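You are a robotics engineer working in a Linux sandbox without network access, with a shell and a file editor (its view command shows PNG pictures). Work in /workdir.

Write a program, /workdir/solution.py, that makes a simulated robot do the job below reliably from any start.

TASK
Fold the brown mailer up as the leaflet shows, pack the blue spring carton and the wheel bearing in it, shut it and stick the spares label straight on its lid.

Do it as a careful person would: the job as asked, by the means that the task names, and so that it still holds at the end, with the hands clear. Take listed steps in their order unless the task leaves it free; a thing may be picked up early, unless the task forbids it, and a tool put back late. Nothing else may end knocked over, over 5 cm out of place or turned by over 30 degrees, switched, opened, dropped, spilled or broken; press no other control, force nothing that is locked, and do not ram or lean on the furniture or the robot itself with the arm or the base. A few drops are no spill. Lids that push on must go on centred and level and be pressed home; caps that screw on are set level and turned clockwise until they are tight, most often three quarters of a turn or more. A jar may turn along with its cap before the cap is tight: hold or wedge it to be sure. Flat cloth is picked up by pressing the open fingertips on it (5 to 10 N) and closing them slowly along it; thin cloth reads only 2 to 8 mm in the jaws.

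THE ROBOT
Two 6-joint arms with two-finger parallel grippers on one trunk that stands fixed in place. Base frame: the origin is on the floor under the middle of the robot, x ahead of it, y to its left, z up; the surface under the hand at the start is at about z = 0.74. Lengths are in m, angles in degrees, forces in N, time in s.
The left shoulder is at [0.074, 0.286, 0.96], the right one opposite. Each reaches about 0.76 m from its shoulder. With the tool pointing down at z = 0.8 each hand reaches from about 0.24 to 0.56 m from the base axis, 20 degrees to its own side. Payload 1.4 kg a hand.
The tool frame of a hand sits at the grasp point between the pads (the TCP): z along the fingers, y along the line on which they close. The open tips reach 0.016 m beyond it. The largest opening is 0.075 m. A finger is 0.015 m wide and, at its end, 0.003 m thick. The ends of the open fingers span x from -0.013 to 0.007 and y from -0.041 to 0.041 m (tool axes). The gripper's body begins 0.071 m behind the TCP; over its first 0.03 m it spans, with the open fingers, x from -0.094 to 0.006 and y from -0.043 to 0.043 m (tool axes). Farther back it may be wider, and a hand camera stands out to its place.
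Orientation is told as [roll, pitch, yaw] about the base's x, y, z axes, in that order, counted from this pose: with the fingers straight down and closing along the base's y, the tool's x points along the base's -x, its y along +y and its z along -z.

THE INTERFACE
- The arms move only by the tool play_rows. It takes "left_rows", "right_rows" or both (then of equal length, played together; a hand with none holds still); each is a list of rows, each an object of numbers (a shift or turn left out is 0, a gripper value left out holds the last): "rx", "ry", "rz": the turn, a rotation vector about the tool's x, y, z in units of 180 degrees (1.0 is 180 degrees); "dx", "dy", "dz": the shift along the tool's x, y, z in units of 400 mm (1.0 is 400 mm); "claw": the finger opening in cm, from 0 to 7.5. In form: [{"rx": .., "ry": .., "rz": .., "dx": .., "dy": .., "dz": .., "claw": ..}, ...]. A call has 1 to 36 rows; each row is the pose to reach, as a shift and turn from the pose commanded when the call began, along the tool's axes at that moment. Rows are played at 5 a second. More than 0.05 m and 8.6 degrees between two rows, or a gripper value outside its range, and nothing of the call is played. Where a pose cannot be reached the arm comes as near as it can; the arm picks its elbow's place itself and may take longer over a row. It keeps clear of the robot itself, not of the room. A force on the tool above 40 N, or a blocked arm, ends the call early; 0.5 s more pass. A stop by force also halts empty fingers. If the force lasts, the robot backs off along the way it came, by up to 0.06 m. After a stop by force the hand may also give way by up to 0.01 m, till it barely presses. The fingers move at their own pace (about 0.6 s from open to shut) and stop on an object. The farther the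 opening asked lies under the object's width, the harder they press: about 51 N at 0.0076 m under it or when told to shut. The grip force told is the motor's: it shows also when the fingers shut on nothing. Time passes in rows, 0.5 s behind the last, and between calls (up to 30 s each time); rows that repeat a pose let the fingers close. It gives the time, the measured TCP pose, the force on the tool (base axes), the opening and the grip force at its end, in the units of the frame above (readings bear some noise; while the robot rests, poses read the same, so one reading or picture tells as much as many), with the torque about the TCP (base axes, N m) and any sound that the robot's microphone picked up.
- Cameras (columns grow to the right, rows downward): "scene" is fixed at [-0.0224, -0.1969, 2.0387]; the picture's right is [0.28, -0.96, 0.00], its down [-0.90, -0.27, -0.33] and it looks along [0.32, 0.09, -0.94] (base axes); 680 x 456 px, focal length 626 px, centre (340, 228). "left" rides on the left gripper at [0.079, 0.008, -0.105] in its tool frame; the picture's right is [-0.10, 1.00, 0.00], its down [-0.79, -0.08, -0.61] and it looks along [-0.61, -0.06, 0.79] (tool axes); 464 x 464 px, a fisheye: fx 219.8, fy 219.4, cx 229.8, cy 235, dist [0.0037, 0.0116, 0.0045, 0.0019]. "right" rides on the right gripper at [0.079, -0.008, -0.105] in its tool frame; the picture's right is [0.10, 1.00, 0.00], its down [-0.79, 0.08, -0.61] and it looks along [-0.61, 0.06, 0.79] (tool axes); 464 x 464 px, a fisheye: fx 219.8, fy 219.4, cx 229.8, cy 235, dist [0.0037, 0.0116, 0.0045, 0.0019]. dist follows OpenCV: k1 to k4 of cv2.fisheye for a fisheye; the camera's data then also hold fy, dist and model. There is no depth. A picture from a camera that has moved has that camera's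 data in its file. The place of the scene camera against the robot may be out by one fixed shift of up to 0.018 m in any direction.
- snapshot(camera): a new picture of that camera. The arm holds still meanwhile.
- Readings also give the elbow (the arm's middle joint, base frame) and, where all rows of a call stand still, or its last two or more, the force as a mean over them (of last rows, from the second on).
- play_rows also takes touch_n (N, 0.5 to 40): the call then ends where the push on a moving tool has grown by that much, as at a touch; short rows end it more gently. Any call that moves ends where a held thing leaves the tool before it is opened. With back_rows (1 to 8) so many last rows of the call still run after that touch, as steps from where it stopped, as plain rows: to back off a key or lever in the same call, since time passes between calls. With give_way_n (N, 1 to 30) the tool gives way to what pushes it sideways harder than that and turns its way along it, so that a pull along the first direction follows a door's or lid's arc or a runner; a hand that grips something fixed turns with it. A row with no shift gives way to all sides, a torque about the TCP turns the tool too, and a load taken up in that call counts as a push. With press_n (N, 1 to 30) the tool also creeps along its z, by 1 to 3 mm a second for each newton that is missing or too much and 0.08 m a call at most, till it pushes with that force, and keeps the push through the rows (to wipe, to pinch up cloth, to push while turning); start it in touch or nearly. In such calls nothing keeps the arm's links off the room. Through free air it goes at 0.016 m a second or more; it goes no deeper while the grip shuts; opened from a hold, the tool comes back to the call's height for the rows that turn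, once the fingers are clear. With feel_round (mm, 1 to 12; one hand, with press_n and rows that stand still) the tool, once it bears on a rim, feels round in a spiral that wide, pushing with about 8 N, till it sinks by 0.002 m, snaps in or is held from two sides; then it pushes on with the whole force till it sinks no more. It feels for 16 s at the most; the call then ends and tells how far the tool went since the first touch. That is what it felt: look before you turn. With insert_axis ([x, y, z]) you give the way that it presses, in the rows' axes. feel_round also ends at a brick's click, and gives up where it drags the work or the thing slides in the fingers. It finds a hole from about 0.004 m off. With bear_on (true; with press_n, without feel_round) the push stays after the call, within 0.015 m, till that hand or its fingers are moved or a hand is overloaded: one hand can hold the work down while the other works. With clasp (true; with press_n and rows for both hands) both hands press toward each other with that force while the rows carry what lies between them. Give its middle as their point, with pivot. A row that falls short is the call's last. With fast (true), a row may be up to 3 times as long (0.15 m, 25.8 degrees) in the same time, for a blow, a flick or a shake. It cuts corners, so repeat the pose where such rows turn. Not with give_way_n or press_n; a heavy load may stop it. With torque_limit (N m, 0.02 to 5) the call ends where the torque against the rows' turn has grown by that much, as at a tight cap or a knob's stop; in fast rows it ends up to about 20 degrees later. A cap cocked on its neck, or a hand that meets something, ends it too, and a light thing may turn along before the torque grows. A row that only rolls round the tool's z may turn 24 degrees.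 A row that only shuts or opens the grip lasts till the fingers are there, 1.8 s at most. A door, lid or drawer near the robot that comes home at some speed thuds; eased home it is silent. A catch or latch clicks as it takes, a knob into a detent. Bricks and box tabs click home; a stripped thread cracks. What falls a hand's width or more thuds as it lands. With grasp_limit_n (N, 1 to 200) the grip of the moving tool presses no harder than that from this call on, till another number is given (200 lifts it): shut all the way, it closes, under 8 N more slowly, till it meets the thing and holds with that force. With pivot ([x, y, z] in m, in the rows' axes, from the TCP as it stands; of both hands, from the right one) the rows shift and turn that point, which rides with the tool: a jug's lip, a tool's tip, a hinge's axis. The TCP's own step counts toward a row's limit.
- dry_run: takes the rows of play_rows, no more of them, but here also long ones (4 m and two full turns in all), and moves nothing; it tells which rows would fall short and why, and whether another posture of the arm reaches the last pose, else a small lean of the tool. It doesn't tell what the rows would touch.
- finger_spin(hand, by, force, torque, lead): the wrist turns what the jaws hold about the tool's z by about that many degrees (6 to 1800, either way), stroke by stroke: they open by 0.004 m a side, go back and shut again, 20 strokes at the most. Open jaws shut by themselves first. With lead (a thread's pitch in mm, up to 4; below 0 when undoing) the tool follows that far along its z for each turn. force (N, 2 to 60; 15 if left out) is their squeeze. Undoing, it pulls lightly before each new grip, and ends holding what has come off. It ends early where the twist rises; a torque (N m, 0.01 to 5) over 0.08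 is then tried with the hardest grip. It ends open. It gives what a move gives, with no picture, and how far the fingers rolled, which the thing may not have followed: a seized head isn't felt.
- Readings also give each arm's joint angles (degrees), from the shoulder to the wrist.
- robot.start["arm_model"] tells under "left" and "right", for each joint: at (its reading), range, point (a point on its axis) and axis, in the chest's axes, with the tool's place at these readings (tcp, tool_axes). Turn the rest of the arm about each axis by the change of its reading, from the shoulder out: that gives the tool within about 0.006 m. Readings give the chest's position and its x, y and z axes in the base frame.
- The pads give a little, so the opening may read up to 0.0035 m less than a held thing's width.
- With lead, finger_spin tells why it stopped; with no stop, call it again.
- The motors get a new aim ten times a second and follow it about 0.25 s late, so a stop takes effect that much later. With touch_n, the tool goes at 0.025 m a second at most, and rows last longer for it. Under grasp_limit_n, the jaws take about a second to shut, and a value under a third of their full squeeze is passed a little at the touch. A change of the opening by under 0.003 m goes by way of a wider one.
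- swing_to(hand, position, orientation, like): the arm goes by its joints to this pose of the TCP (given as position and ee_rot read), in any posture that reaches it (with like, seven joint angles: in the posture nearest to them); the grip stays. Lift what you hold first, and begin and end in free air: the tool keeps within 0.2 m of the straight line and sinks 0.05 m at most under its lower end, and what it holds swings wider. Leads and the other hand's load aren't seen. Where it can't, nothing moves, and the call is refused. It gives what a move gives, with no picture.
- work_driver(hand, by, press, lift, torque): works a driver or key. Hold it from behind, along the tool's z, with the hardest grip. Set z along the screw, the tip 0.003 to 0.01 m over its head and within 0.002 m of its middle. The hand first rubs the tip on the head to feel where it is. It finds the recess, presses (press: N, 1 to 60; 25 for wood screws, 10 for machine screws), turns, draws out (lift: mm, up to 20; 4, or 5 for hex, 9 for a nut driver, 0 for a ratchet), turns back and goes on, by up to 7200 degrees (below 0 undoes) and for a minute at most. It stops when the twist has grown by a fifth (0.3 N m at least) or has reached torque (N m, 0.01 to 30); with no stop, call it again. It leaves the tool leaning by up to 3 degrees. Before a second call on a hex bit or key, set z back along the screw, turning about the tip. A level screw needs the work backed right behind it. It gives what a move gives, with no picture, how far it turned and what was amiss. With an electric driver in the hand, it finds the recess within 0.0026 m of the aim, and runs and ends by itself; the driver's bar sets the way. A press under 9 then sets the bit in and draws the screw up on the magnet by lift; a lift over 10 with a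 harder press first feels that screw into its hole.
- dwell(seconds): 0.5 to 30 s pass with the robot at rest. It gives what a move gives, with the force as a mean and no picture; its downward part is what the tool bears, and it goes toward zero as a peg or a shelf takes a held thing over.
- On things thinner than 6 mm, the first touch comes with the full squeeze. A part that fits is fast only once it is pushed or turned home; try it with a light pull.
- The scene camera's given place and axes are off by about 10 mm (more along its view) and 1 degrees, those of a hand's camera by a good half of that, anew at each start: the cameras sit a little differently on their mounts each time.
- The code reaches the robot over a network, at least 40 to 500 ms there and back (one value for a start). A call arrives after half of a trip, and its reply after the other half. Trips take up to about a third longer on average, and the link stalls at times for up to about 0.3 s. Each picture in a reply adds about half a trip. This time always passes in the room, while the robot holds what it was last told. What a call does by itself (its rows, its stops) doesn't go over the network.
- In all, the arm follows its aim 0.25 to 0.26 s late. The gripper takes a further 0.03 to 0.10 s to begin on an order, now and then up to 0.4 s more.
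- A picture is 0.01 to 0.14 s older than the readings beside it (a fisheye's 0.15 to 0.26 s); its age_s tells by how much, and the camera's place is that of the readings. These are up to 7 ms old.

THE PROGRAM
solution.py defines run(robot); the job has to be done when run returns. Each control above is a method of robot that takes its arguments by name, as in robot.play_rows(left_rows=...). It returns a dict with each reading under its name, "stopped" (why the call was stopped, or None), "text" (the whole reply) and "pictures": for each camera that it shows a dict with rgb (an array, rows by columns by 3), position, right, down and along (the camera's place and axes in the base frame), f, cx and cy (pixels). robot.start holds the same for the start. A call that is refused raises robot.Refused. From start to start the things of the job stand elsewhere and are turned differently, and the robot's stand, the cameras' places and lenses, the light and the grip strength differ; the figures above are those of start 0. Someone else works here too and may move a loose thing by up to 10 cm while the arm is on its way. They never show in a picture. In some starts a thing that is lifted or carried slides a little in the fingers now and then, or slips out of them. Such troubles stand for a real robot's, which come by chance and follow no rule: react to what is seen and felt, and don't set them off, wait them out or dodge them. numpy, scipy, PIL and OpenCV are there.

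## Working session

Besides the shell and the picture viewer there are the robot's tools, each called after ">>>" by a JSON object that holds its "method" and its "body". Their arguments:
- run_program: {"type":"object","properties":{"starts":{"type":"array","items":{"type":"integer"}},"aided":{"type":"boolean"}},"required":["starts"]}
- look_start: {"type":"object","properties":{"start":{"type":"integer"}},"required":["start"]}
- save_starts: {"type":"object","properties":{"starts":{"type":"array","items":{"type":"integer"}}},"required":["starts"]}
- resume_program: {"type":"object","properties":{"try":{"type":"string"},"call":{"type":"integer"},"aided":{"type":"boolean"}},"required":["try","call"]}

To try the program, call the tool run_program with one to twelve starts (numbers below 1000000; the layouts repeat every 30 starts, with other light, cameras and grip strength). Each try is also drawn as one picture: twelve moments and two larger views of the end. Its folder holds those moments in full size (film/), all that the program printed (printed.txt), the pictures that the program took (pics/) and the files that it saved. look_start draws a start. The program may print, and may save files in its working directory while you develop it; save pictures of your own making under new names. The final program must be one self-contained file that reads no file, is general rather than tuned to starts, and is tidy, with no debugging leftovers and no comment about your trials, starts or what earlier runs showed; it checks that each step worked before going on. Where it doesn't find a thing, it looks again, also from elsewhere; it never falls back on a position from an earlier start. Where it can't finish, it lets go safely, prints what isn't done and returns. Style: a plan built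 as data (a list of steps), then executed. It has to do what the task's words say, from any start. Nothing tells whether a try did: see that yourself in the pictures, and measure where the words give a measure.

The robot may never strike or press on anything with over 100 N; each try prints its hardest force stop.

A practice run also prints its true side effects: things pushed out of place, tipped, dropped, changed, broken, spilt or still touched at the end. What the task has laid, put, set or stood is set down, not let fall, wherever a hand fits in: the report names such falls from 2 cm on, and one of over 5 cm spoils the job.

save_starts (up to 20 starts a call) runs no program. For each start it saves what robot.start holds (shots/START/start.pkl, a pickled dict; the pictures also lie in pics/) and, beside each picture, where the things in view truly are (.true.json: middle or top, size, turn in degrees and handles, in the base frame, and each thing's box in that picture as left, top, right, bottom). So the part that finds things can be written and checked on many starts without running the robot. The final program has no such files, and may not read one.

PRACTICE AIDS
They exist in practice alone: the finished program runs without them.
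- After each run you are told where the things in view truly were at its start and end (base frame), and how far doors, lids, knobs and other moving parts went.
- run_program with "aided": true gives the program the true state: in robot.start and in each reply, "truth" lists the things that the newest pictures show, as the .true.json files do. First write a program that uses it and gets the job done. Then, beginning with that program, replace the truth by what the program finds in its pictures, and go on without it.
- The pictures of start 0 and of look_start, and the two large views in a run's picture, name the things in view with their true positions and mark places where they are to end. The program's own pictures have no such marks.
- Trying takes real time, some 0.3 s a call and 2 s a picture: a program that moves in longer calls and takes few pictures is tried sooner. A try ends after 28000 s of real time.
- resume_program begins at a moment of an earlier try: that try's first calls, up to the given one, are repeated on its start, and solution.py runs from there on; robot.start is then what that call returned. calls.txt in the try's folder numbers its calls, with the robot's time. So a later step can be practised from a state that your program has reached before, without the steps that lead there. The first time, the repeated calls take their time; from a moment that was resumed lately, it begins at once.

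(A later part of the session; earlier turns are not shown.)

```bash
cd /workdir; cat src/opening.py
```

```text
# ------------------------------------------- finding the things and making room

# Where each thing is searched for at first: the middle of a region and how far it reaches in x and y.
REGIONS = {"carton": ((0.46, 0.15), (0.32, 0.6)), "bearing": ((0.46, 0.15), (0.32, 0.6)), "feeder": ((0.48, -0.27), (0.27, 0.3)),
           "leaflet": ((0.72, 0.05), (0.2, 0.38))}
LOOKOUTS = [(0.36, 0.1, 0.98, -20, -15), (0.36, 0.36, 0.98, 10, -15), (0.46, 0.14, 1.0, -10, -40), (0.44, 0.44, 1.0, 20, -35)]
STATIONS = sorted(product((0.34, 0.355, 0.37, 0.4, 0.43, 0.46), (0.06, 0.09, 0.12, 0.15, 0.18, 0.21), (-27, -20, -12, -4)),
                  key=lambda p: np.linalg.norm(np.subtract(p, (0.4, 0.14, -18)) * (1, 1, 0.002)))
CARRY_HEIGHT = 35

Load = namedtuple("Load", "name grip origin")


def lookout(side, x, y, z, yaw, pitch, roll=0):
    sign = -SIGN[side]
    return Spot(frame(attitude(sign * yaw, pitch, sign * roll), (x, sign * y, z)))


class Opening(Hands):
    """Looking round, and getting the loose things and the flat blank to where the hands can work."""

    def pictures(self):
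        """Pictures from one place after another, for as long as something is searched for."""
        yield self.shoot("scene")
        free = [side for side in SIDES if not self.holder or self.holder.side != side]
        for side in free:
            self.park(side)
        yield self.shoot("scene")
        for side in free:
            for place in LOOKOUTS:
                if self.travel(side, lookout(side, *place)):
                    yield self.shoot(side)
            self.park(side)

    def see(self, name, shot, anywhere=False):
        """Take a thing's place from a picture, if it shows there."""
        middle, reach = REGIONS[name]
        searches = [(self.things[name].pose, 0.13, 0.72 if name in ITEMS else 0.8)] if name in self.things else []
        for pose, reach, least in searches + [(frame(None, (*middle, TABLE + LOOKS[name].height)), reach, 0.8)] * anywhere:
            found = locate(shot, LOOKS[name], pose, reach)
            if found.agreement > least and found.score > 0.45:
                self.things[name] = Block(name, found.pose)
                return True
        return False

    def search(self, name, shots=()):
        if not any(self.see(name, shot, True) for shot in chain(shots, self.pictures())):
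            raise Fail(f"the {name} isn't to be seen")

    def search_mailer(self):
        for shot in self.pictures():
            guess, swing = placed(0.42, 0, heading(self.world.box())), 50 if self.has_station() else None
            found = locate(shot, mailer_looks(self.world), guess, (0.22, 0.35), swing, 2)
            if found.agreement > 0.75:
                self.world.put_box(*found.pose[:2, 3], heading(found.pose), 0.05, 5)
                if self.fit(shot):
                    return
        raise Fail("the mailer isn't to be seen")

    def find_mailer(self, *cameras):
        """Look with one camera after another till one shows the mailer, else search for it."""
        if not any(self.look(camera).found for camera in (*cameras, "scene", *(self.holder or ())[:1])):
            if self.holder:
                raise Fail("the mailer has moved in the fingers")
            self.search_mailer()

    def survey(self):
        """Fit the arms and the cameras to each other by views of the blank, then find everything else."""
        shots = []
        for side in SIDES:
            self.world.see_fingertips(Shot(self.robot.start["pictures"][side], side, self.world))
            self.park(side)
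        self.search_mailer()
        for side in SIDES:
            x, y, _ = carry(self.world.box(), BALANCE)
            for ahead, *rest in ((0, 0.94, -25, -8), (0.02, 0.89, 20, -20, -20)):
                self.go(side, lookout(side, np.clip(x + ahead, 0.34, 0.45), np.clip(0.125 - SIGN[side] * y, 0, 0.3), *rest), 3)
                shots.append(self.look(side))
            self.park(side)
        shots = [self.look("scene"), self.shoot("left"), self.shoot("right"), *shots]
        for shot in shots:
            shot.pose = self.world.camera(shot)
            shot.balance(self.whites[shot.camera])
        for name in REGIONS:
            self.search(name, shots)
        self.map_table(shots)
        self.station = need(self.choose([placed(*p) for p in STATIONS], self.station_margin, 0.0125), "there is no room to fold")

    def has_station(self):
        return self.station is not None

    def is_finished(self, part):
        return part in self.finished

    def is_at(self, place):
        return place in self.places and np.less(apart(self.world.box(), self.places[place]), (0.025, 9)).all()

    def clear_hands(self):
        """Put a carried item back, let go of the mailer and park the hands."""
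        if self.load:
            with suppress(Fail):
                self.put(self.load.origin)
        if self.load:
            below = self.tool("left") @ inverse(self.load.grip)
            self.set_down(frame(turn(UP, heading(below)), (*below[:2, 3], self.load.origin[2, 3])))
        for side in SIDES if self.holder and self.holder.side == "right" else SIDES[::-1]:
            self.back_off(side)
        if self.holder and self.holder.name == "tuck flap":
            self.expect({"tuck flap": min(self.world.fold("tuck flap"), max(self.holder.lag - 12, 33))}, 10)
        self.holder = None

    def recover(self, panels):
        self.clear_hands()
        if self.has_station():
            self.review(panels)

    def review(self, panels):
        """See again where everything is, and how the panels stand that were being worked on."""
        self.world.loosen_box(0.005, 2)
        self.world.loosen_folds(4)
        shot = self.inspect("scene", *panels)
        if not shot.found:
            self.search_mailer()
            shot = self.inspect("scene", *panels)
        for name in REGIONS:
            if name in self.things:
                self.see(name, shot)
            elif name not in self.finished:
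                self.search(name, [shot])

    def map_table(self, shots):
        """Find the table's near left corner, which the room's wall stands beside."""
        def edge(ticks, along, outward, contrast):
            points = spatial(np.add.outer(ticks, along * 1j) * outward)
            rises = np.hstack([shot.rise(points, 0.012 * spatial(np.complex128(outward), 0)) for shot in shots])
            return next((tick for tick, row in zip(ticks, rises) if (row < -contrast).sum() > 10 + (row >= -contrast).sum()), ticks[-1]) + 0.012

        near = -edge(np.arange(-0.4, -0.15, 0.003), np.arange(-0.5, 0.55, 0.01), -1, 0.1)
        left = edge(np.arange(0.5, 0.8, 0.003), -np.arange(near, 0.8, 0.01), 1j, 0.3)
        self.things["wall"] = Block("wall", placed(near, left, 0))

    def station_margin(self, box, least):
        """The room for raising the front and back walls at this place, once the items are out of the way."""
        with self.without(*ITEMS):
            return self.worst(least, lambda: self.fits([box]), lambda: (self.on_table(box[:3, 3]) - 0.04, "table's edge"),
                              lambda: self.back_way(box, least)[1], lambda: self.front_margin(box, least))

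    def is_at_station(self):
        box = self.world.box()
        near = np.less(apart(box, self.station), (0.03, 10)).all()
        return self.world.fold("back wall") >= 12 or (near and self.station_margin(box, 0.002)[0] > 0.002)

    def elbow_room(self, points):
        """How far points on the table are from where the mailer and the hands will be."""
        hand = self.balls_at("left", Site(self.station, Stance("left", "tuck flap", 1, -30, 0)).on(LOWEST, 74, claw=SCOOP_GAP))[0]
        low = hand[:, 2] - RADII < TABLE + 0.04
        taken = np.vstack([carry(box, BLANK.points[::3]) for box in (self.station, placed(*SIDE_PLACES["right"][0]))] + [hand[low]])
        room = cdist(points[:, :2], taken[:, :2]) - np.r_[np.zeros(len(taken) - low.sum()), RADII[low]]
        inner = np.linalg.norm(points[:, :2] - carry(self.station, BALANCE)[:2], axis=1) - 0.2
        return np.min([room.min(1), inner, points[:, 1] - 0.25], 0)

    def is_aside(self, name):
        return name in self.places and apart(self.things[name].pose, self.places[name])[0] < 0.02

    def grip_for(self, name, pitches, goals=lambda yaw: [], awkward=False):
        """A grip in which the left hand can take an item and bring it to the goals; if need be an awkward one."""
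        thing = self.things[name]
        bearing = np.degrees(np.angle(planar(thing.pose[:3, 3] - self.world.chains["left"].points[0])))
        yaws = sorted(range(0, 360, 180 if name == "carton" else 15), key=lambda a: abs(wrap(heading(thing.pose) + a - bearing)))

        def judge(grip, least):
            spots = [Spot(pose @ grip_on(name, *grip), claw=0.074 if pose is thing.pose else ITEMS[name][1], touch=())
                     for pose in (thing.pose, raised(thing.pose, 50), *goals(grip[0]))]
            return self.margin("left", spots, None, least)

        grips = list(product(yaws[:13], pitches))
        if awkward and name == "carton":
            grips += [(yaw + skew, pitch, short, roll) for roll in (0, 11, -11) for skew in (0, 20, -20) for short in (0, 0.022)
                      for yaw, pitch in grips]
        with self.without(name):
            return self.choose(grips, judge, 0.012)

    def free_place(self, name, grip):
        """A place on the table, out of the way, where the left hand can set an item down and take it again for packing."""
        points = spatial(np.add.outer(np.arange(0.2, 0.75, 0.01), 1j * np.arange(0.2, 0.75, 0.01)).ravel(), TABLE + LOOKS[name].height)
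        others = np.min([b.distance(points) for b in self.things.values() if b.name != name], 0)
        blank, shoulder = BLANK.distances(self.world.panels(), points).min(0), self.world.chains["left"].points[0]
        far = np.abs(planar(points - shoulder))
        worth = np.minimum(self.elbow_room(points), 0.11) + np.minimum(others - 0.09, 0) + 0.5 * np.minimum(blank, 0.1)
        worth = np.where((others > 0.05) & (blank > 0.05) & (self.on_table(points) > 0.045), worth - 0.15 * np.abs(far - 0.4), -1)

        def judge(pose, least):
            return self.margin("left", [Spot(pose @ g, claw=0.074, touch=()) for g in (grip, grip_on(name, yaw, PACK_PITCH))], None, least)

        yaw = heading(grip @ frame(DOWN))
        places = (frame(turn(UP, np.degrees(np.angle(planar(points[k] - shoulder))) + swivel - yaw), points[k])
                  for k in np.argsort(-worth)[:600] if worth[k] > -1 for swivel in (0, -30))
        with self.without(name):
            return need(self.choose(places, judge, 0.02), f"there is no free place for the {name}")

    def take(self, name, grip):
        """Lift an item with the left hand."""
        self.arrive("left", lambda: Spot(raised(self.things[name].pose, 55) @ grip, claw=0.074), name)
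        pose = self.things.pop(name).pose
        self.move("left", [Spot(raised(pose, 35) @ grip), Spot(pose @ grip)], 0.008, rest=2)
        self.move("left", [Spot(pose @ grip, claw=0)], rest=5, grasp_limit_n=ITEM_SQUEEZE)
        self.load = Load(name, grip, pose)
        self.move("left", [self.shifted("left", CARRY_HEIGHT)], 0.015)
        self.check_load()

    def bring(self, pose):
        """Carry the held item to a pose, and see there how it sits in the fingers."""
        name, grip, _ = self.load
        arrived = self.travel("left", Spot(pose @ grip))
        self.check_load()
        if not arrived:
            raise Fail(f"the {name} can't be brought to its place")
        shot = self.look("left")
        found = locate(shot, LOOKS[name], self.tool("left") @ inverse(grip), 0.025, 20)
        if found.agreement > 0.75 and found.score > 0.35:
            self.load = self.load._replace(grip=inverse(found.pose) @ self.tool("left"))

    def check_load(self):
        name = self.load.name
        if abs(self.gap("left") - ITEMS[name][1]) > 0.008:
            self.load = None
            raise Fail(f"the {name} isn't in the hand")

    def set_down(self, pose):
        """Lower the held item onto a place and open the fingers a little."""
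        name, grip, _ = self.load
        self.check_load()
        self.move("left", [Spot(raised(pose, 12) @ grip)], 0.015, rest=0)
        self.move("left", [Spot(pose @ grip, force=(0, 0, -2))], 0.005, rest=2)
        self.move("left", [Spot(pose @ grip, claw=ITEMS[name][1] + 0.009)], rest=3, grasp_limit_n=200)
        self.load = None

    def put(self, pose):
        name = self.load.name
        self.bring(raised(pose, CARRY_HEIGHT))
        self.set_down(pose)
        self.move("left", [self.shifted("left", 55)], 0.015)
        self.things[name] = Block(name, pose)
        self.see(name, self.shoot("left"))

    def put_aside(self, name):
        """Leave an item where it is if it is out of the way and handy there, else move it."""
        place = self.things[name].pose[None, :3, 3]
        if self.elbow_room(place)[0] < 0.025 + ITEMS[name][0] / 2 or self.grip_for(name, (PACK_PITCH,)) is None:
            self.move_aside(name)
        self.places[name] = self.things[name].pose

    def move_aside(self, name):
        grip = need(self.grip_for(name, (-22, PACK_PITCH, -10, -45, 5), awkward=True), f"the left hand can't get at the {name}")
        place = self.free_place(name, grip_on(name, *grip))
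        self.park("right")
        self.take(name, grip_on(name, *grip))
        self.put(place)

    def drag_way(self, box, goal):
        """How the left hand can draw the blank to the goal by its tuck flap: its stance and the places on the way."""
        def places(swerve):
            return [frame(None, (swerve * np.sin(np.pi * s), 0, 0)) @ blend(box, goal, s) for s in np.linspace(0, 1, 7)[1:]]

        def judge(way, least):
            stance, path = way
            spots = [Site(box, stance).on(LOWEST, 76), *(Site(p, stance).on(50) for p in (box, *path[1::2])),
                     Site(goal, stance).on(80), Site(goal, stance).on(45, 76)]
            room = min(self.fits(path[:-1]), (self.on_table(np.array([carry(p, BALANCE) for p in path])).min() - 0.02, "table's edge"))
            return self.worst(least, lambda: (room[0] + 0.008, room[1]), lambda: self.margin("left", spots, None, least))

        paths = [places(swerve) for swerve in (0, -0.03, 0.03, -0.06)]
        return self.choose(product(self.stances("tuck flap", (-25, -15, -35, -42), (0, 35, -35), ("left",)), paths), judge, 0.015)

    def within_reach(self):
        """Whether the left hand can get hold of the tuck flap and draw the blank to its station."""
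        box = self.world.box()
        if not self.has_handle() and self.pick_up_way(box, "tuck flap", ("left",), 0.012, 0.01) is None:
            return False
        return self.is_at_station() or self.drag_way(box, self.station) is not None

    def has_handle(self):
        """Whether the tuck flap stands far enough off the table to be taken."""
        return self.world.fold("tuck flap") >= RAISED or self.world.fold("back wall") >= 12

    def next_push(self, plan):
        box, lying = self.world.box(), self.world.panels()[:, 2, 2] > 0.99

        def judge(spots, least):
            sliding_well = all(trails(self.world.chains[side], s, s.force / SLIDE_PRESS + UP) for s in (spots[3], spots[-3]))
            return self.margin(side, spots[1::2], None, least) if sliding_well else (-1.0, "friction")

        for _, side, stroke, count in plan.options(box)[:150]:
            tips = carry(box, BALANCE + spatial(stroke.tips[:count + 1], 0))
            if lying[stroke.panel] and self.on_table(tips).min() > 0.02:
                attitudes = push_attitudes(self.world.chains[side], tips[count // 2], (0, 30, -30))
                axes = self.choose(attitudes, lambda a, least: judge(stroke.spots(box, a, count), least), 0.02, 0.008)
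                if axes is not None:
                    return side, stroke, axes, count
        raise Fail("the blank can't be pushed any nearer")

    def push_blank(self):
        """Push the flat blank by its edge, stroke by stroke, till its tuck flap is within reach."""
        plan = None
        for _ in range(12):
            if self.within_reach():
                return
            plan = plan or PushPlan(self)
            side, stroke, axes, count = self.next_push(plan)
            self.park(other(side))
            self.arrive(side, lambda: stroke.spots(self.world.box(), axes, count)[0])
            box = self.world.box()
            spots = stroke.spots(box, axes, count)
            if self.move(side, spots[:3], 0.006, rest=0) and self.move(side, spots[3:-2], 0.0105):
                self.move(side, spots[-2:], 0.015, rest=0)
            self.move(side, [self.shifted(side, 70)], rest=2)
            goal = stroke.after(box, count)
            self.world.put_box(*goal[:2, 3], heading(goal), 0.025, 10)
            self.find_mailer(side)
```

```bash
cd /workdir; cat src/close.py; cat src/plan.py
```

```text
# ---------------------------------------------- packing, shutting and labelling

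PACKING_PLACES = [(x, y, yaw) for y in (0.03, 0.01, 0.055) for x in (0.425, 0.41, 0.44) for yaw in (-87, -83, -91)]
SHUTTING, PROPPING = Stance("right", "back wall", -1, -38, 0), Stance("left", "back wall", -1, 39, -10)
WING_BEND, OVER_WALL = 170.0, 92.0
DABS = ((-8, 24), (0, 2), (0, -17), (0, -36), (-20, -36), (20, -36), (20, 36), (-20, 36))
LABEL_LEANS = ((54, 52), (46, 52), (46, 44), (54, 44), (54, 36), (36, 52), (36, 44), (36, 36))
DAB_YAWS = {"left": (-20, -45, 10), "right": (195, 220, 165)}
AIMED_WITHIN, GOOD_WITHIN = (0.011, 0.0065, 4.5), (0.015, 0.011, 6.0)
SHUT = {"back wall": 90, "lid": 90, "tuck flap": 88, "left lid wing": 90, "right lid wing": 90}

SHOVES = [Shove(*way) for way in product(SIDES[::-1], (16, 8), (90, 270), (-1, 1), (315, 270, 225))]

LabelWay = namedtuple("LabelWay", "stance take lay yaw")


def lid_hold(side, lag):
    """The tuck flap taken from one side, which leaves the other side's wing free."""
    return Stance(side, "tuck flap", SIGN[side], 56, 52, lag)


def packed_pose(box, name, yaw, across):
    """Where an item lies in the mailer, when the hand that has it in this grip points toward the lid."""
    return box @ frame(turn(UP, 90 - yaw), (across, 0.005, CARD + ITEMS[name][2] / 2))


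class Job(Tray):
    """Filling the mailer, shutting it and sticking the label on."""

    def closing_margin(self, box, least):
        """The room for all that follows the side walls, with the mailer at this place."""
        def wing(side):
            stance = lid_hold(other(side), 33 if side == "left" else settled(FLAP_BEND))
            spots = [holding(box, stance, 6), handle(box, stance, back=55, claw=56)]
            spots = spots + self.flap_path(box, stance)[-1:] if side == "left" else assuming(spots, {"left lid wing": UPRIGHT})
            return self.worst(least, lambda: self.margin(stance.side, spots, None, least), lambda: self.wing_way(box, side, stance, least)[1])

        wings = {f"{side} lid wing": UPRIGHT for side in SIDES}
        shutting = assuming([straddling(box, SHUTTING, *state) for state in ((86, 2, 52, 56, 100, 18), (89, 27, 80, 56, 100), (90, 38, 88), (90, 70, 110))]
                            + [on_lid(box, SHUTTING, 90, 90, 66, 0, 8)], wings)
        propping = assuming([backing(box, PROPPING, 22, 45), backing(box, PROPPING, 14, 0, 8)], shutting[1].folds)
        packing = [Spot(packed_pose(box, name, 0, PACKED[name]) @ grip_on(name, 0, PACK_PITCH), claw=0.047, box=box) for name in ITEMS]
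        return self.worst(least, lambda: self.fits([box]), lambda: (self.on_table(box[:3, 3]) - 0.06, "table's edge"),
                          lambda: min(self.reach("left", spot)[0] for spot in packing),
                          lambda: self.margin("right", [holding(box, HOLDS["left"], 6), *shutting], None, least),
                          lambda: self.margin("left", propping, self.balls_at("right", shutting[1]), least),
                          lambda: wing("left"), lambda: wing("right"), lambda: self.label_way(box, least)[1])

    def present_for_packing(self):
        with self.without(*ITEMS):
            goal = need(self.choose([placed(*p) for p in PACKING_PLACES], self.closing_margin, 0.008, -0.008),
                        "there is no room to shut the mailer")
        self.hold(HOLDS["left"])
        self.shift_box(goal)
        self.let_go()
        self.park("right")
        self.places["packing"] = goal

    def is_packed(self, name):
        """Whether an item lies on the mailer's floor, clear of where the wings and the tuck flap go."""
        outline = carry(inverse(self.world.box()) @ self.things[name].pose, LOOKS[name].parts[0][0])
        return (np.abs(outline[:, :2] - (0, 0.004)) < (0.069, 0.054)).all()

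    def pack(self, name):
        def goal(height=0.0, aside=0.0, ahead=0.0):
            return packed_pose(self.world.box() @ frame(None, np.array([aside, ahead, height]) / 1000), name, grip[0], across)

        def clearance(across):
            middle = packed_pose(box, name, 0, across)[None, :3, 3]
            return min([0.036] + [self.things[item].distance(middle)[0] for item in inside])

        box, inside = self.world.box(), [item for item in ITEMS if item != name and self.is_packed(item)]
        across = max((PACKED[name], -PACKED[name], 0.04, -0.04), key=clearance)
        with self.without(*inside):
            grip = self.grip_for(name, (PACK_PITCH,), lambda yaw: [packed_pose(box, name, yaw, across)])
        if grip is None:
            self.move_aside(name)
            return
        outside = (np.abs(carry(inverse(box), self.things[name].pose[:3, 3])[:2]) > (0.09, 0.056)).any()
        self.park("right")
        self.take(name, grip_on(name, *grip))
        if outside:
            self.bring(goal(CARRY_HEIGHT, -160 - 1000 * across, -35))
            self.move("left", [Spot(goal(OVER_WALL, aside, -42) @ self.load.grip) for aside in (-160 - 1000 * across, 0)], rest=2)
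            self.check_load()
            self.find_mailer("left")
            if np.greater(apart(box, self.world.box()), (0.028, 15)).any():
                raise Fail("the mailer has moved")
            self.move("left", [Spot(goal(*way) @ self.load.grip) for way in ((OVER_WALL - 8, 0, -20), (68, 0, -6))], 0.015, rest=0)
        self.set_down(goal())
        self.move("left", [self.shifted("left", 25), Spot(goal(85, 0, -40) @ grip_on(name, *grip))], 0.015)
        self.things[name] = Block(name, goal())
        if not self.see(name, self.look("left")):
            self.search(name)

    def inspect_contents(self):
        """See from above that both items lie in the mailer; from then on they go with it."""
        self.park("left")
        shot = self.look("scene")
        for name in ITEMS:
            self.see(name, shot)
            if not self.is_packed(name):
                raise Fail(f"the {name} isn't in the mailer")
        self.finished.update(ITEMS)
        self.things = {name: thing for name, thing in self.things.items() if name not in ITEMS}

    def wing_way(self, box, side, stance, least=-1.0):
        def judge(stick, least):
            return self.margin(side, self.sweep_path(box, f"{side} lid wing", stick, WING_BEND), mate, least)

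        mate = self.balls_at(stance.side, holding(box, stance))
        return self.choose(STICKS["lid wing"], judge, 0.017, least), self.chosen

    def fold_wing(self, side):
        self.hold(lid_hold(other(side), self.world.fold("tuck flap")))
        self.sweep(side, f"{side} lid wing", self.wing_way(self.world.box(), side, self.holder)[0], WING_BEND, 2.6, 20)

    def flap_path(self, box, stance):
        return [handle(box, stance, UPRIGHT, (0, -6), lag, np.interp(lag, (40, FLAP_BEND), (0, -14))) for lag in steps(stance.lag, FLAP_BEND, 8)]

    def bend_flap(self):
        """Bend the tuck flap over, so that it stays about half way."""
        self.hold(lid_hold("right", self.world.fold("tuck flap")))
        self.park("left")
        self.move("right", self.flap_path(self.held_box, self.holder), 0.015, rest=4)
        self.check_hold()
        self.holder = self.holder._replace(lag=settled(FLAP_BEND))
        self.move("right", [handle(self.held_box, self.holder, UPRIGHT, (0, -6), lid=8)], 0.015)
        self.let_go()
        self.inspect("right", "tuck flap")

    def lid_state(self):
        return [self.world.fold(name) for name in LID_PANELS]

    def touched_flap(self):
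        """Where the right hand's front fingertip lies on the tuck flap: how far from its crease, and at which angle."""
        corner, along = lid_corner(*self.lid_state()[:2])
        _, y, z = 1000 * carry(inverse(self.world.box()) @ self.tool("right"), (0.004, self.gap("right") / 2, TIP))
        touch = (y - 56.5 + 1j * z - corner) / along
        return abs(touch), np.angle(touch, True) + 5

    def guide(self, lead, *states):
        """Take the lid and its tuck flap through these states with the right hand, and see where they have got to."""
        lead = self.trace("right", [straddling(self.world.box(), SHUTTING, *state, rest=self.lid_rest) for state in states], lead)
        self.expect({"back wall": states[-1][0]}, 2)
        self.expect({"lid": states[-1][1] - 2}, 5)
        self.expect({"tuck flap": self.touched_flap()[1]}, 6)
        self.world.loosen_box(0.004, 1.5)
        shot = self.look("right", touching=True)
        self.expect({"tuck flap": self.touched_flap()[1]}, 3)
        self.fit(shot, True)
        if shot.fit.share < 0.6 or (self.touched_flap()[0] < 22 and not self.stands("tuck flap", 90)):
            self.give_up_lid("the tuck flap doesn't follow the finger")
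        return lead

    def give_up_lid(self, trouble):
        """Leave the lid and its flap to spring back."""
        self.expect({"lid": max(settled(self.world.fold("lid") + 8), self.lid_rest), "tuck flap": 52}, 8)
        raise Fail(trouble)

    def shut(self):
        """Lower the lid with one fingertip on it and one on its tuck flap, curling the flap in behind the front wall."""
        self.let_go()
        self.park("left")
        self.find_mailer()
        ajar = self.stands("lid", 25)
        if ajar:
            self.prop_back()
        self.arrive("right", lambda: straddling(self.world.box(), SHUTTING, *self.lid_state(), 56, 100, 18))
        _, self.lid_rest, flap = state = self.lid_state()
        lead = self.trace("right", [straddling(self.world.box(), SHUTTING, *state, 56, 100, off, self.lid_rest) for off in (10, 6)])
        lids = np.clip(self.lid_rest * np.array([1.4, 1.62, 1.7, 1.68, 1.52]), (7, 14, 27, 38, 46), (58, 62, 63, 62, 57))
        lead = self.guide(lead, (*state, 56, 100, 2), *((89, lid, max(bent, flap), 56, 100) for lid, bent in zip(lids, (62, 72, 80))))
        if not ajar:
            self.prop_back()
        lead, lid = self.guide(lead, (90, lids[3], 88)), lids[4]
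        lead, flap = self.guide(lead, (90, lid, 97)), 110
        for _ in range(12):
            lead = self.guide(lead, (90, lid - 1, flap), (90, lid + 1, flap))
            curled = self.stands("tuck flap", 106)
            if curled and self.stands("lid", 68):
                return self.press_lid(lead)
            flap = min(flap + 4 * (not self.stands("tuck flap", 109)) - 5 * self.stands("tuck flap", 120), 124)
            lid = min(lid + (8 if lid < 60 else 5), 76) if curled else min(lid, 52)
        self.give_up_lid("the tuck flap doesn't curl in")

    def prop_back(self):
        """Stand the left hand behind the mailer, so that it can't slide away."""
        self.arrive("left", lambda: backing(self.world.box(), PROPPING, 22, 45))
        box = self.world.box()
        self.move("left", [backing(box, PROPPING, 12, 14)], 0.012, rest=0)
        lead = self.trace("left", [backing(box, PROPPING, 0, 11)] * 3)
        self.trace("left", [backing(box, PROPPING, 0, 0, 8)], lead * (0.5, 0.5, 0))

    def press_lid(self, lead):
        """Let the tuck flap go and press the lid home with the back fingertip."""
        box = self.world.box()
        ways = ((72, 110, 50), (76, 100, 58), (82, 92, 64), (88, 90, 66))
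        self.trace("right", [on_lid(box, SHUTTING, *way, 0, 3.5) for way in ways], lead * UP)
        self.move("right", [on_lid(box, SHUTTING, 90, 90, 66, 0, 8)], 0.006, 3, 4)
        self.move("right", [on_lid(box, SHUTTING, 90, 90, 66), on_lid(box, SHUTTING, 90, 95, 66, 75)], 0.012, rest=2)
        self.move("left", [backing(box, PROPPING), backing(box, PROPPING, 12, 12), backing(box, PROPPING, 22, 70)], 0.015)
        self.expect({"back wall": 90, "lid": 90, "tuck flap": 88}, 3)
        self.world.loosen_box(0.005, 1.5)
        self.inspect("right", "lid")
        for side in SIDES:
            self.park(side)
        if self.inspect("scene", "lid").fit.share < 0.82:
            self.give_up_lid("the mailer doesn't look shut")

    def label_way(self, box, least=0.002):
        """How one hand can both take the label and lay it on the mailer, and how the other one dabs it."""
        def on_box(spots):
            for spot in spots:
                spot.box = box
            return assuming(spots, SHUT)

        @cache
        def taking(stance, lean):
            return (1.0, "") if self.label else self.margin(stance.side, Tab(self.things["feeder"].pose, stance).taking(lean), None, least)

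        @cache
        def laying(stance, lean):
            return self.margin(stance.side, on_box(Tab(goal, stance).laying(lean)), None, least)

        def judge(way, least):
            side = way.stance.side
            dabs = on_box([dabbing(goal, way.yaw, *DABS[0], height, 5 * (height == 0)) for height in (0, 25)])
            lying = on_box(Tab(goal, way.stance).laying(way.lay))[2:]
            return self.worst(least, lambda: taking(way.stance, way.take), lambda: laying(way.stance, way.lay),
                              lambda: self.margin(other(side), dabs, self.balls_at(side, lying[0]), least),
                              lambda: self.margin(side, lying[1:], self.balls_at(other(side), dabs[0]), least))

        goal = box @ frame(None, LABEL_PLACE)
        stances = [self.label] if self.label else self.stances("label", (0, 15, -15, 30, -30, 45, -45, 60, -60), sides=SIDES[::-1])
        ways = [LabelWay(stance, *leans, yaw) for leans in LABEL_LEANS for stance in stances for yaw in DAB_YAWS[other(stance.side)]]
        return self.choose(ways, judge, 0.008, least), self.chosen

    def label_room(self, least):
        """The room for carrying the label to where the mailer is, or is going to be, shut."""
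        boxes = [self.places["packing"]] if "packing" in self.places else [placed(*p) for p in PACKING_PLACES[:2]]
        return max(self.label_way(box, least)[1] for box in boxes)

    def label_within_reach(self):
        return self.has_label() or self.label_room(-0.004)[0] > -0.004

    def turn_feeder(self):
        """Turn the feeder a little by a push beside one corner, so that a hand fits in front of it."""
        def judge(shove, least):
            goal = shoved(feeder, shove)
            if np.greater(apart(Block("feeder", goal).body, origin), (0.038, 22)).any():
                return -1.0, "too far"
            room = self.margin(shove.side, [shoving(feeder, shove, 14, 85), shoving(feeder, shove, push=5)], None, least)
            with self.without("feeder"):
                self.things["feeder"] = Block("feeder", goal)
                return self.worst(least, lambda: room, lambda: self.margin(shove.side, [shoving(goal, shove, push=15)], None, least),
                                  lambda: self.label_room(least))

        feeder, origin = self.things["feeder"].pose, self.places.setdefault("feeder", self.things["feeder"].body)
        shove = need(self.choose(SHOVES, judge, 0.006, -0.002), "no hand can get at the label")
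        side = shove.side
        self.let_go()
        self.park(other(side))
        self.arrive(side, lambda: shoving(self.things["feeder"].pose, shove, 14, 85), "feeder")
        feeder, push = self.things["feeder"].pose, 8.0
        self.move(side, [shoving(feeder, shove, 14)], 0.012)
        for share in (0, 0.3, 0.5, 0.7, 0.85, 1, 1, 1):
            spot = shoving(shoved(feeder, shove, share), shove, push=push)
            self.move(side, [spot], 0.006, 3, 2)
            push = np.clip(push + 300 * (spot.pose[:3, 3] - self.tool(side)[:3, 3]) @ unit(spot.force), 1, 25)
        self.move(side, [shoving(shoved(feeder, shove), shove, 14, height) for height in (0, 85)], 0.012)
        self.park(side)
        self.search("feeder")

    def label_goal(self):
        return self.world.box() @ frame(None, LABEL_PLACE)

    def has_label(self):
        return self.label is not None or "label" in self.finished

    def take_label(self):
        """Pinch the label's free end and pull it off the feeder."""
        def spots():
            return Tab(self.things["feeder"].pose, way.stance).taking(way.take)

        way = need(self.label_way(self.world.box(), -0.008)[0], "no hand can carry the label to the lid")
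        side = way.stance.side
        self.park(other(side))
        self.arrive(side, lambda: spots()[0], "feeder")
        self.move(side, spots()[1:2], 0.015, rest=2)
        shot = self.look(side)
        if shot.pose[2, 3] > self.things["feeder"].pose[2, 3] + 0.05:
            self.see("feeder", shot)
        self.trace(side, spots()[3:4], self.trace(side, spots()[1:3]))
        self.move(side, spots()[4:5], rest=5, grasp_limit_n=200)
        self.move(side, spots()[5:], 0.008)
        self.label = way.stance
        self.go(side, Tab(self.label_goal(), way.stance).laying(way.lay)[0])
        shot = self.look("scene")
        if sample(shot.evidence("dark"), shot.project(carry(self.things["feeder"].pose, disc(0.02, 0)))[None]).mean() < -0.4:
            self.label = None

    def dab(self, side, yaw, place, stay=False):
        """Press the shut fingers on a point of the lid, given from the middle of the label's place."""
        def spot(height, press=0.0):
            return dabbing(self.label_goal(), yaw, *place, height, press)

        if apart(self.tool(side), spot(0).pose)[0] > 0.1:
            self.arrive(side, lambda: spot(35))
        self.move(side, [spot(14)], 0.012, rest=0)
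        self.move(side, [spot(0), spot(0, 5)], 0.005, rest=2)
        if not stay:
            self.move(side, [spot(0), spot(14)], 0.012, rest=0)

    def lay_label(self):
        """Lay the label on the lid and pin it with the other hand; while it lies askew, peel it off and lay it anew."""
        def spots():
            return Tab(self.label_goal() @ correction, way.stance).laying(way.lay)

        way, correction = need(self.label_way(self.world.box(), -0.015)[0], "no hand can lay the label on the lid"), frame()
        side, mate = way.stance.side, other(way.stance.side)
        for attempt in range(3):
            self.arrive(side, lambda: spots()[0])
            way_down = spots()
            self.trace(side, way_down[2:3], self.trace(side, way_down[1:2] * 3))
            self.arrive(mate, lambda: dabbing(self.label_goal(), way.yaw, *DABS[0], 35))
            found = locate(self.look(mate), LOOKS["label's far end"], self.label_goal(), 0.025)
            if attempt == 2 or found.agreement < 0.6 or self.is_straight(found.pose, AIMED_WITHIN):
                break
            correction = inverse(found.pose) @ self.label_goal() @ correction
            self.dab(mate, way.yaw, (SIGN[mate] * 45, 24), stay=True)
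            self.move(side, way_down[1::-1], 0.006)
            self.move(mate, [self.shifted(mate, 30)], 0.012)
            self.park(mate)
            self.world.loosen_box(0.003, 1.5)
        self.dab(mate, way.yaw, DABS[0], stay=True)
        self.insist(side, way_down[3:4], rest=4)
        self.label = None
        self.finished.add("label")
        self.insist(side, way_down[4:], 0.006, rest=0)
        self.move(mate, [self.shifted(mate, 20)], 0.012, rest=0)
        self.park(side)
        self.world.loosen_box(0.003, 1.5)

    def is_straight(self, label, limits):
        off = inverse(self.label_goal()) @ label
        return np.less(np.abs((*off[:2, 3], heading(off))), limits).all()

    def press_label(self):
        """Dab the whole label down, from its middle outward."""
        def judge(way, least):
            return self.margin(way[0], [dabbing(self.label_goal(), way[1], *place, 0, 5) for place in DABS], None, least)

        self.look("scene")
        sides = sorted(SIDES, key=lambda side: apart(self.tool(side), self.label_goal())[0])
        side, yaw = self.choose([(side, yaw) for side in sides for yaw in DAB_YAWS[side]], judge, 0.012, -1)
        self.park(other(side))
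        for place in DABS[1:]:
            self.dab(side, yaw, place)
        self.move(side, [self.shifted(side, 30)])
        self.park(side)
        self.finished.add("pressing")

    def inspect_label(self):
        found = locate(self.look("scene"), LOOKS["label"], self.label_goal(), 0.03)
        if found.agreement > 0.7 and self.is_straight(found.pose, GOOD_WITHIN):
            self.finished.add("inspection")


# -------------------------------------------------------------------- the plan

Step = namedtuple("Step", "words action check panels", defaults=[()])
TRIES = 4

ASIDE = [Step(f"get the {name} out of the way", (Job.put_aside, name), (Job.is_aside, name)) for name in ITEMS]
FEEDER_TURNED = Step("turn the feeder till a hand can take its label", (Job.turn_feeder,), (Job.label_within_reach,))
PRESENT = Step("bring the mailer to where it can be shut", (Job.present_for_packing,), (Job.is_at, "packing"))


def folding(words, action, panel, angle, *others):
    """A step that is done once a panel stands at this angle at least."""
    return Step(words, action, (Job.stands, panel, angle), (panel, *others))


def side_stage(side):
    wall = f"{side} outer wall"
    return [Step(f"bring the {side} side within reach", (Job.present, side), (Job.is_at, side)),
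            *(folding(f"fold the {side} {end} ear in", (Job.fold_ear, side, end), f"{side} {end} ear", 75) for end in ("front", "back")),
            folding(f"crease the {side} side", (Job.crease_side, side), wall, 12),
            Step(f"roll the {side} wall over the ears", (Job.roll_side, side), (Job.is_rolled, side), [wall]),
            Step(f"click the {side} wall's tabs home", (Job.latch_side, side), (Job.is_finished, side), [wall])]


# Each stage is a list of steps. After a mishap its steps are gone through again, and those whose check holds are skipped.
PLAN = [
    [Step("find the things", (Job.survey,), (Job.has_station,))],
    [*ASIDE,
     Step("push the blank within reach", (Job.push_blank,), (Job.within_reach,)),
     Step("pick the tuck flap up", (Job.pick_up, "tuck flap", "left"), (Job.has_handle,), ["tuck flap"]),
     Step("draw the blank to where there is room", (Job.drag,), (Job.is_at_station,), ["tuck flap"]),
     folding("pick the front wall up", (Job.pick_up, "front wall", *SIDES), "front wall", RAISED),
     folding("stand the front wall up", (Job.raise_front,), "front wall", 80),
     folding("stand the back wall up", (Job.raise_back,), "back wall", 73, "lid", "tuck flap")],
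    [*ASIDE, *side_stage("right")],
    side_stage("left"),
    [FEEDER_TURNED],
    [PRESENT,
     *(Step(f"pack the {name}", (Job.pack, name), (Job.is_packed, name)) for name in ITEMS),
     Step("see that both lie in the mailer", (Job.inspect_contents,), (Job.is_finished, "carton"))],
    [PRESENT,
     folding("fold the lid's left wing in", (Job.fold_wing, "left"), "left lid wing", 84),
     folding("bend the tuck flap", (Job.bend_flap,), "tuck flap", 42),
     folding("fold the lid's right wing in", (Job.fold_wing, "right"), "right lid wing", 84)],
    [folding("shut the lid", (Job.shut,), "lid", 84, "tuck flap")],
    [FEEDER_TURNED,
     Step("take the label", (Job.take_label,), (Job.has_label,)),
     Step("lay the label on the lid", (Job.lay_label,), (Job.is_finished, "label")),
     Step("press the label down", (Job.press_label,), (Job.is_finished, "pressing")),
     Step("see that the label sits straight", (Job.inspect_label,), (Job.is_finished, "inspection"))],
]


def perform(job, step):
    """Do a step unless it is done; once more if it didn't take."""
    (action, *arguments), (check, *conditions) = step.action, step.check
    for _ in range(2):
        if check(job, *conditions):
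            return
        print(step.words)
        action(job, *arguments)
    if not check(job, *conditions):
        raise Fail("it didn't take")


def complete(job, stage):
    """Work through a stage, beginning anew after a mishap; gives the steps that are left undone."""
    left, mishaps = stage, []
    while mishaps.count(left[0]) < TRIES and len(mishaps) < 3 * TRIES:
        try:
            if mishaps:
                job.recover(left[0].panels)
            for number, step in enumerate(stage):
                left = stage[number:]
                perform(job, step)
            return []
        except (Fail, job.robot.Refused) as trouble:
            print(f"Trouble while trying to {left[0].words}: {trouble}")
            mishaps.append(left[0])
    return left


def execute(job, plan):
    for number, stage in enumerate(plan):
        left = complete(job, stage)
        if left:
            with suppress(Fail, job.robot.Refused):
                job.clear_hands()
            print("Not done:", "; ".join(step.words for step in chain(left, *plan[number + 1:])))
            return
    print("The mailer is packed, shut and labelled.")
```

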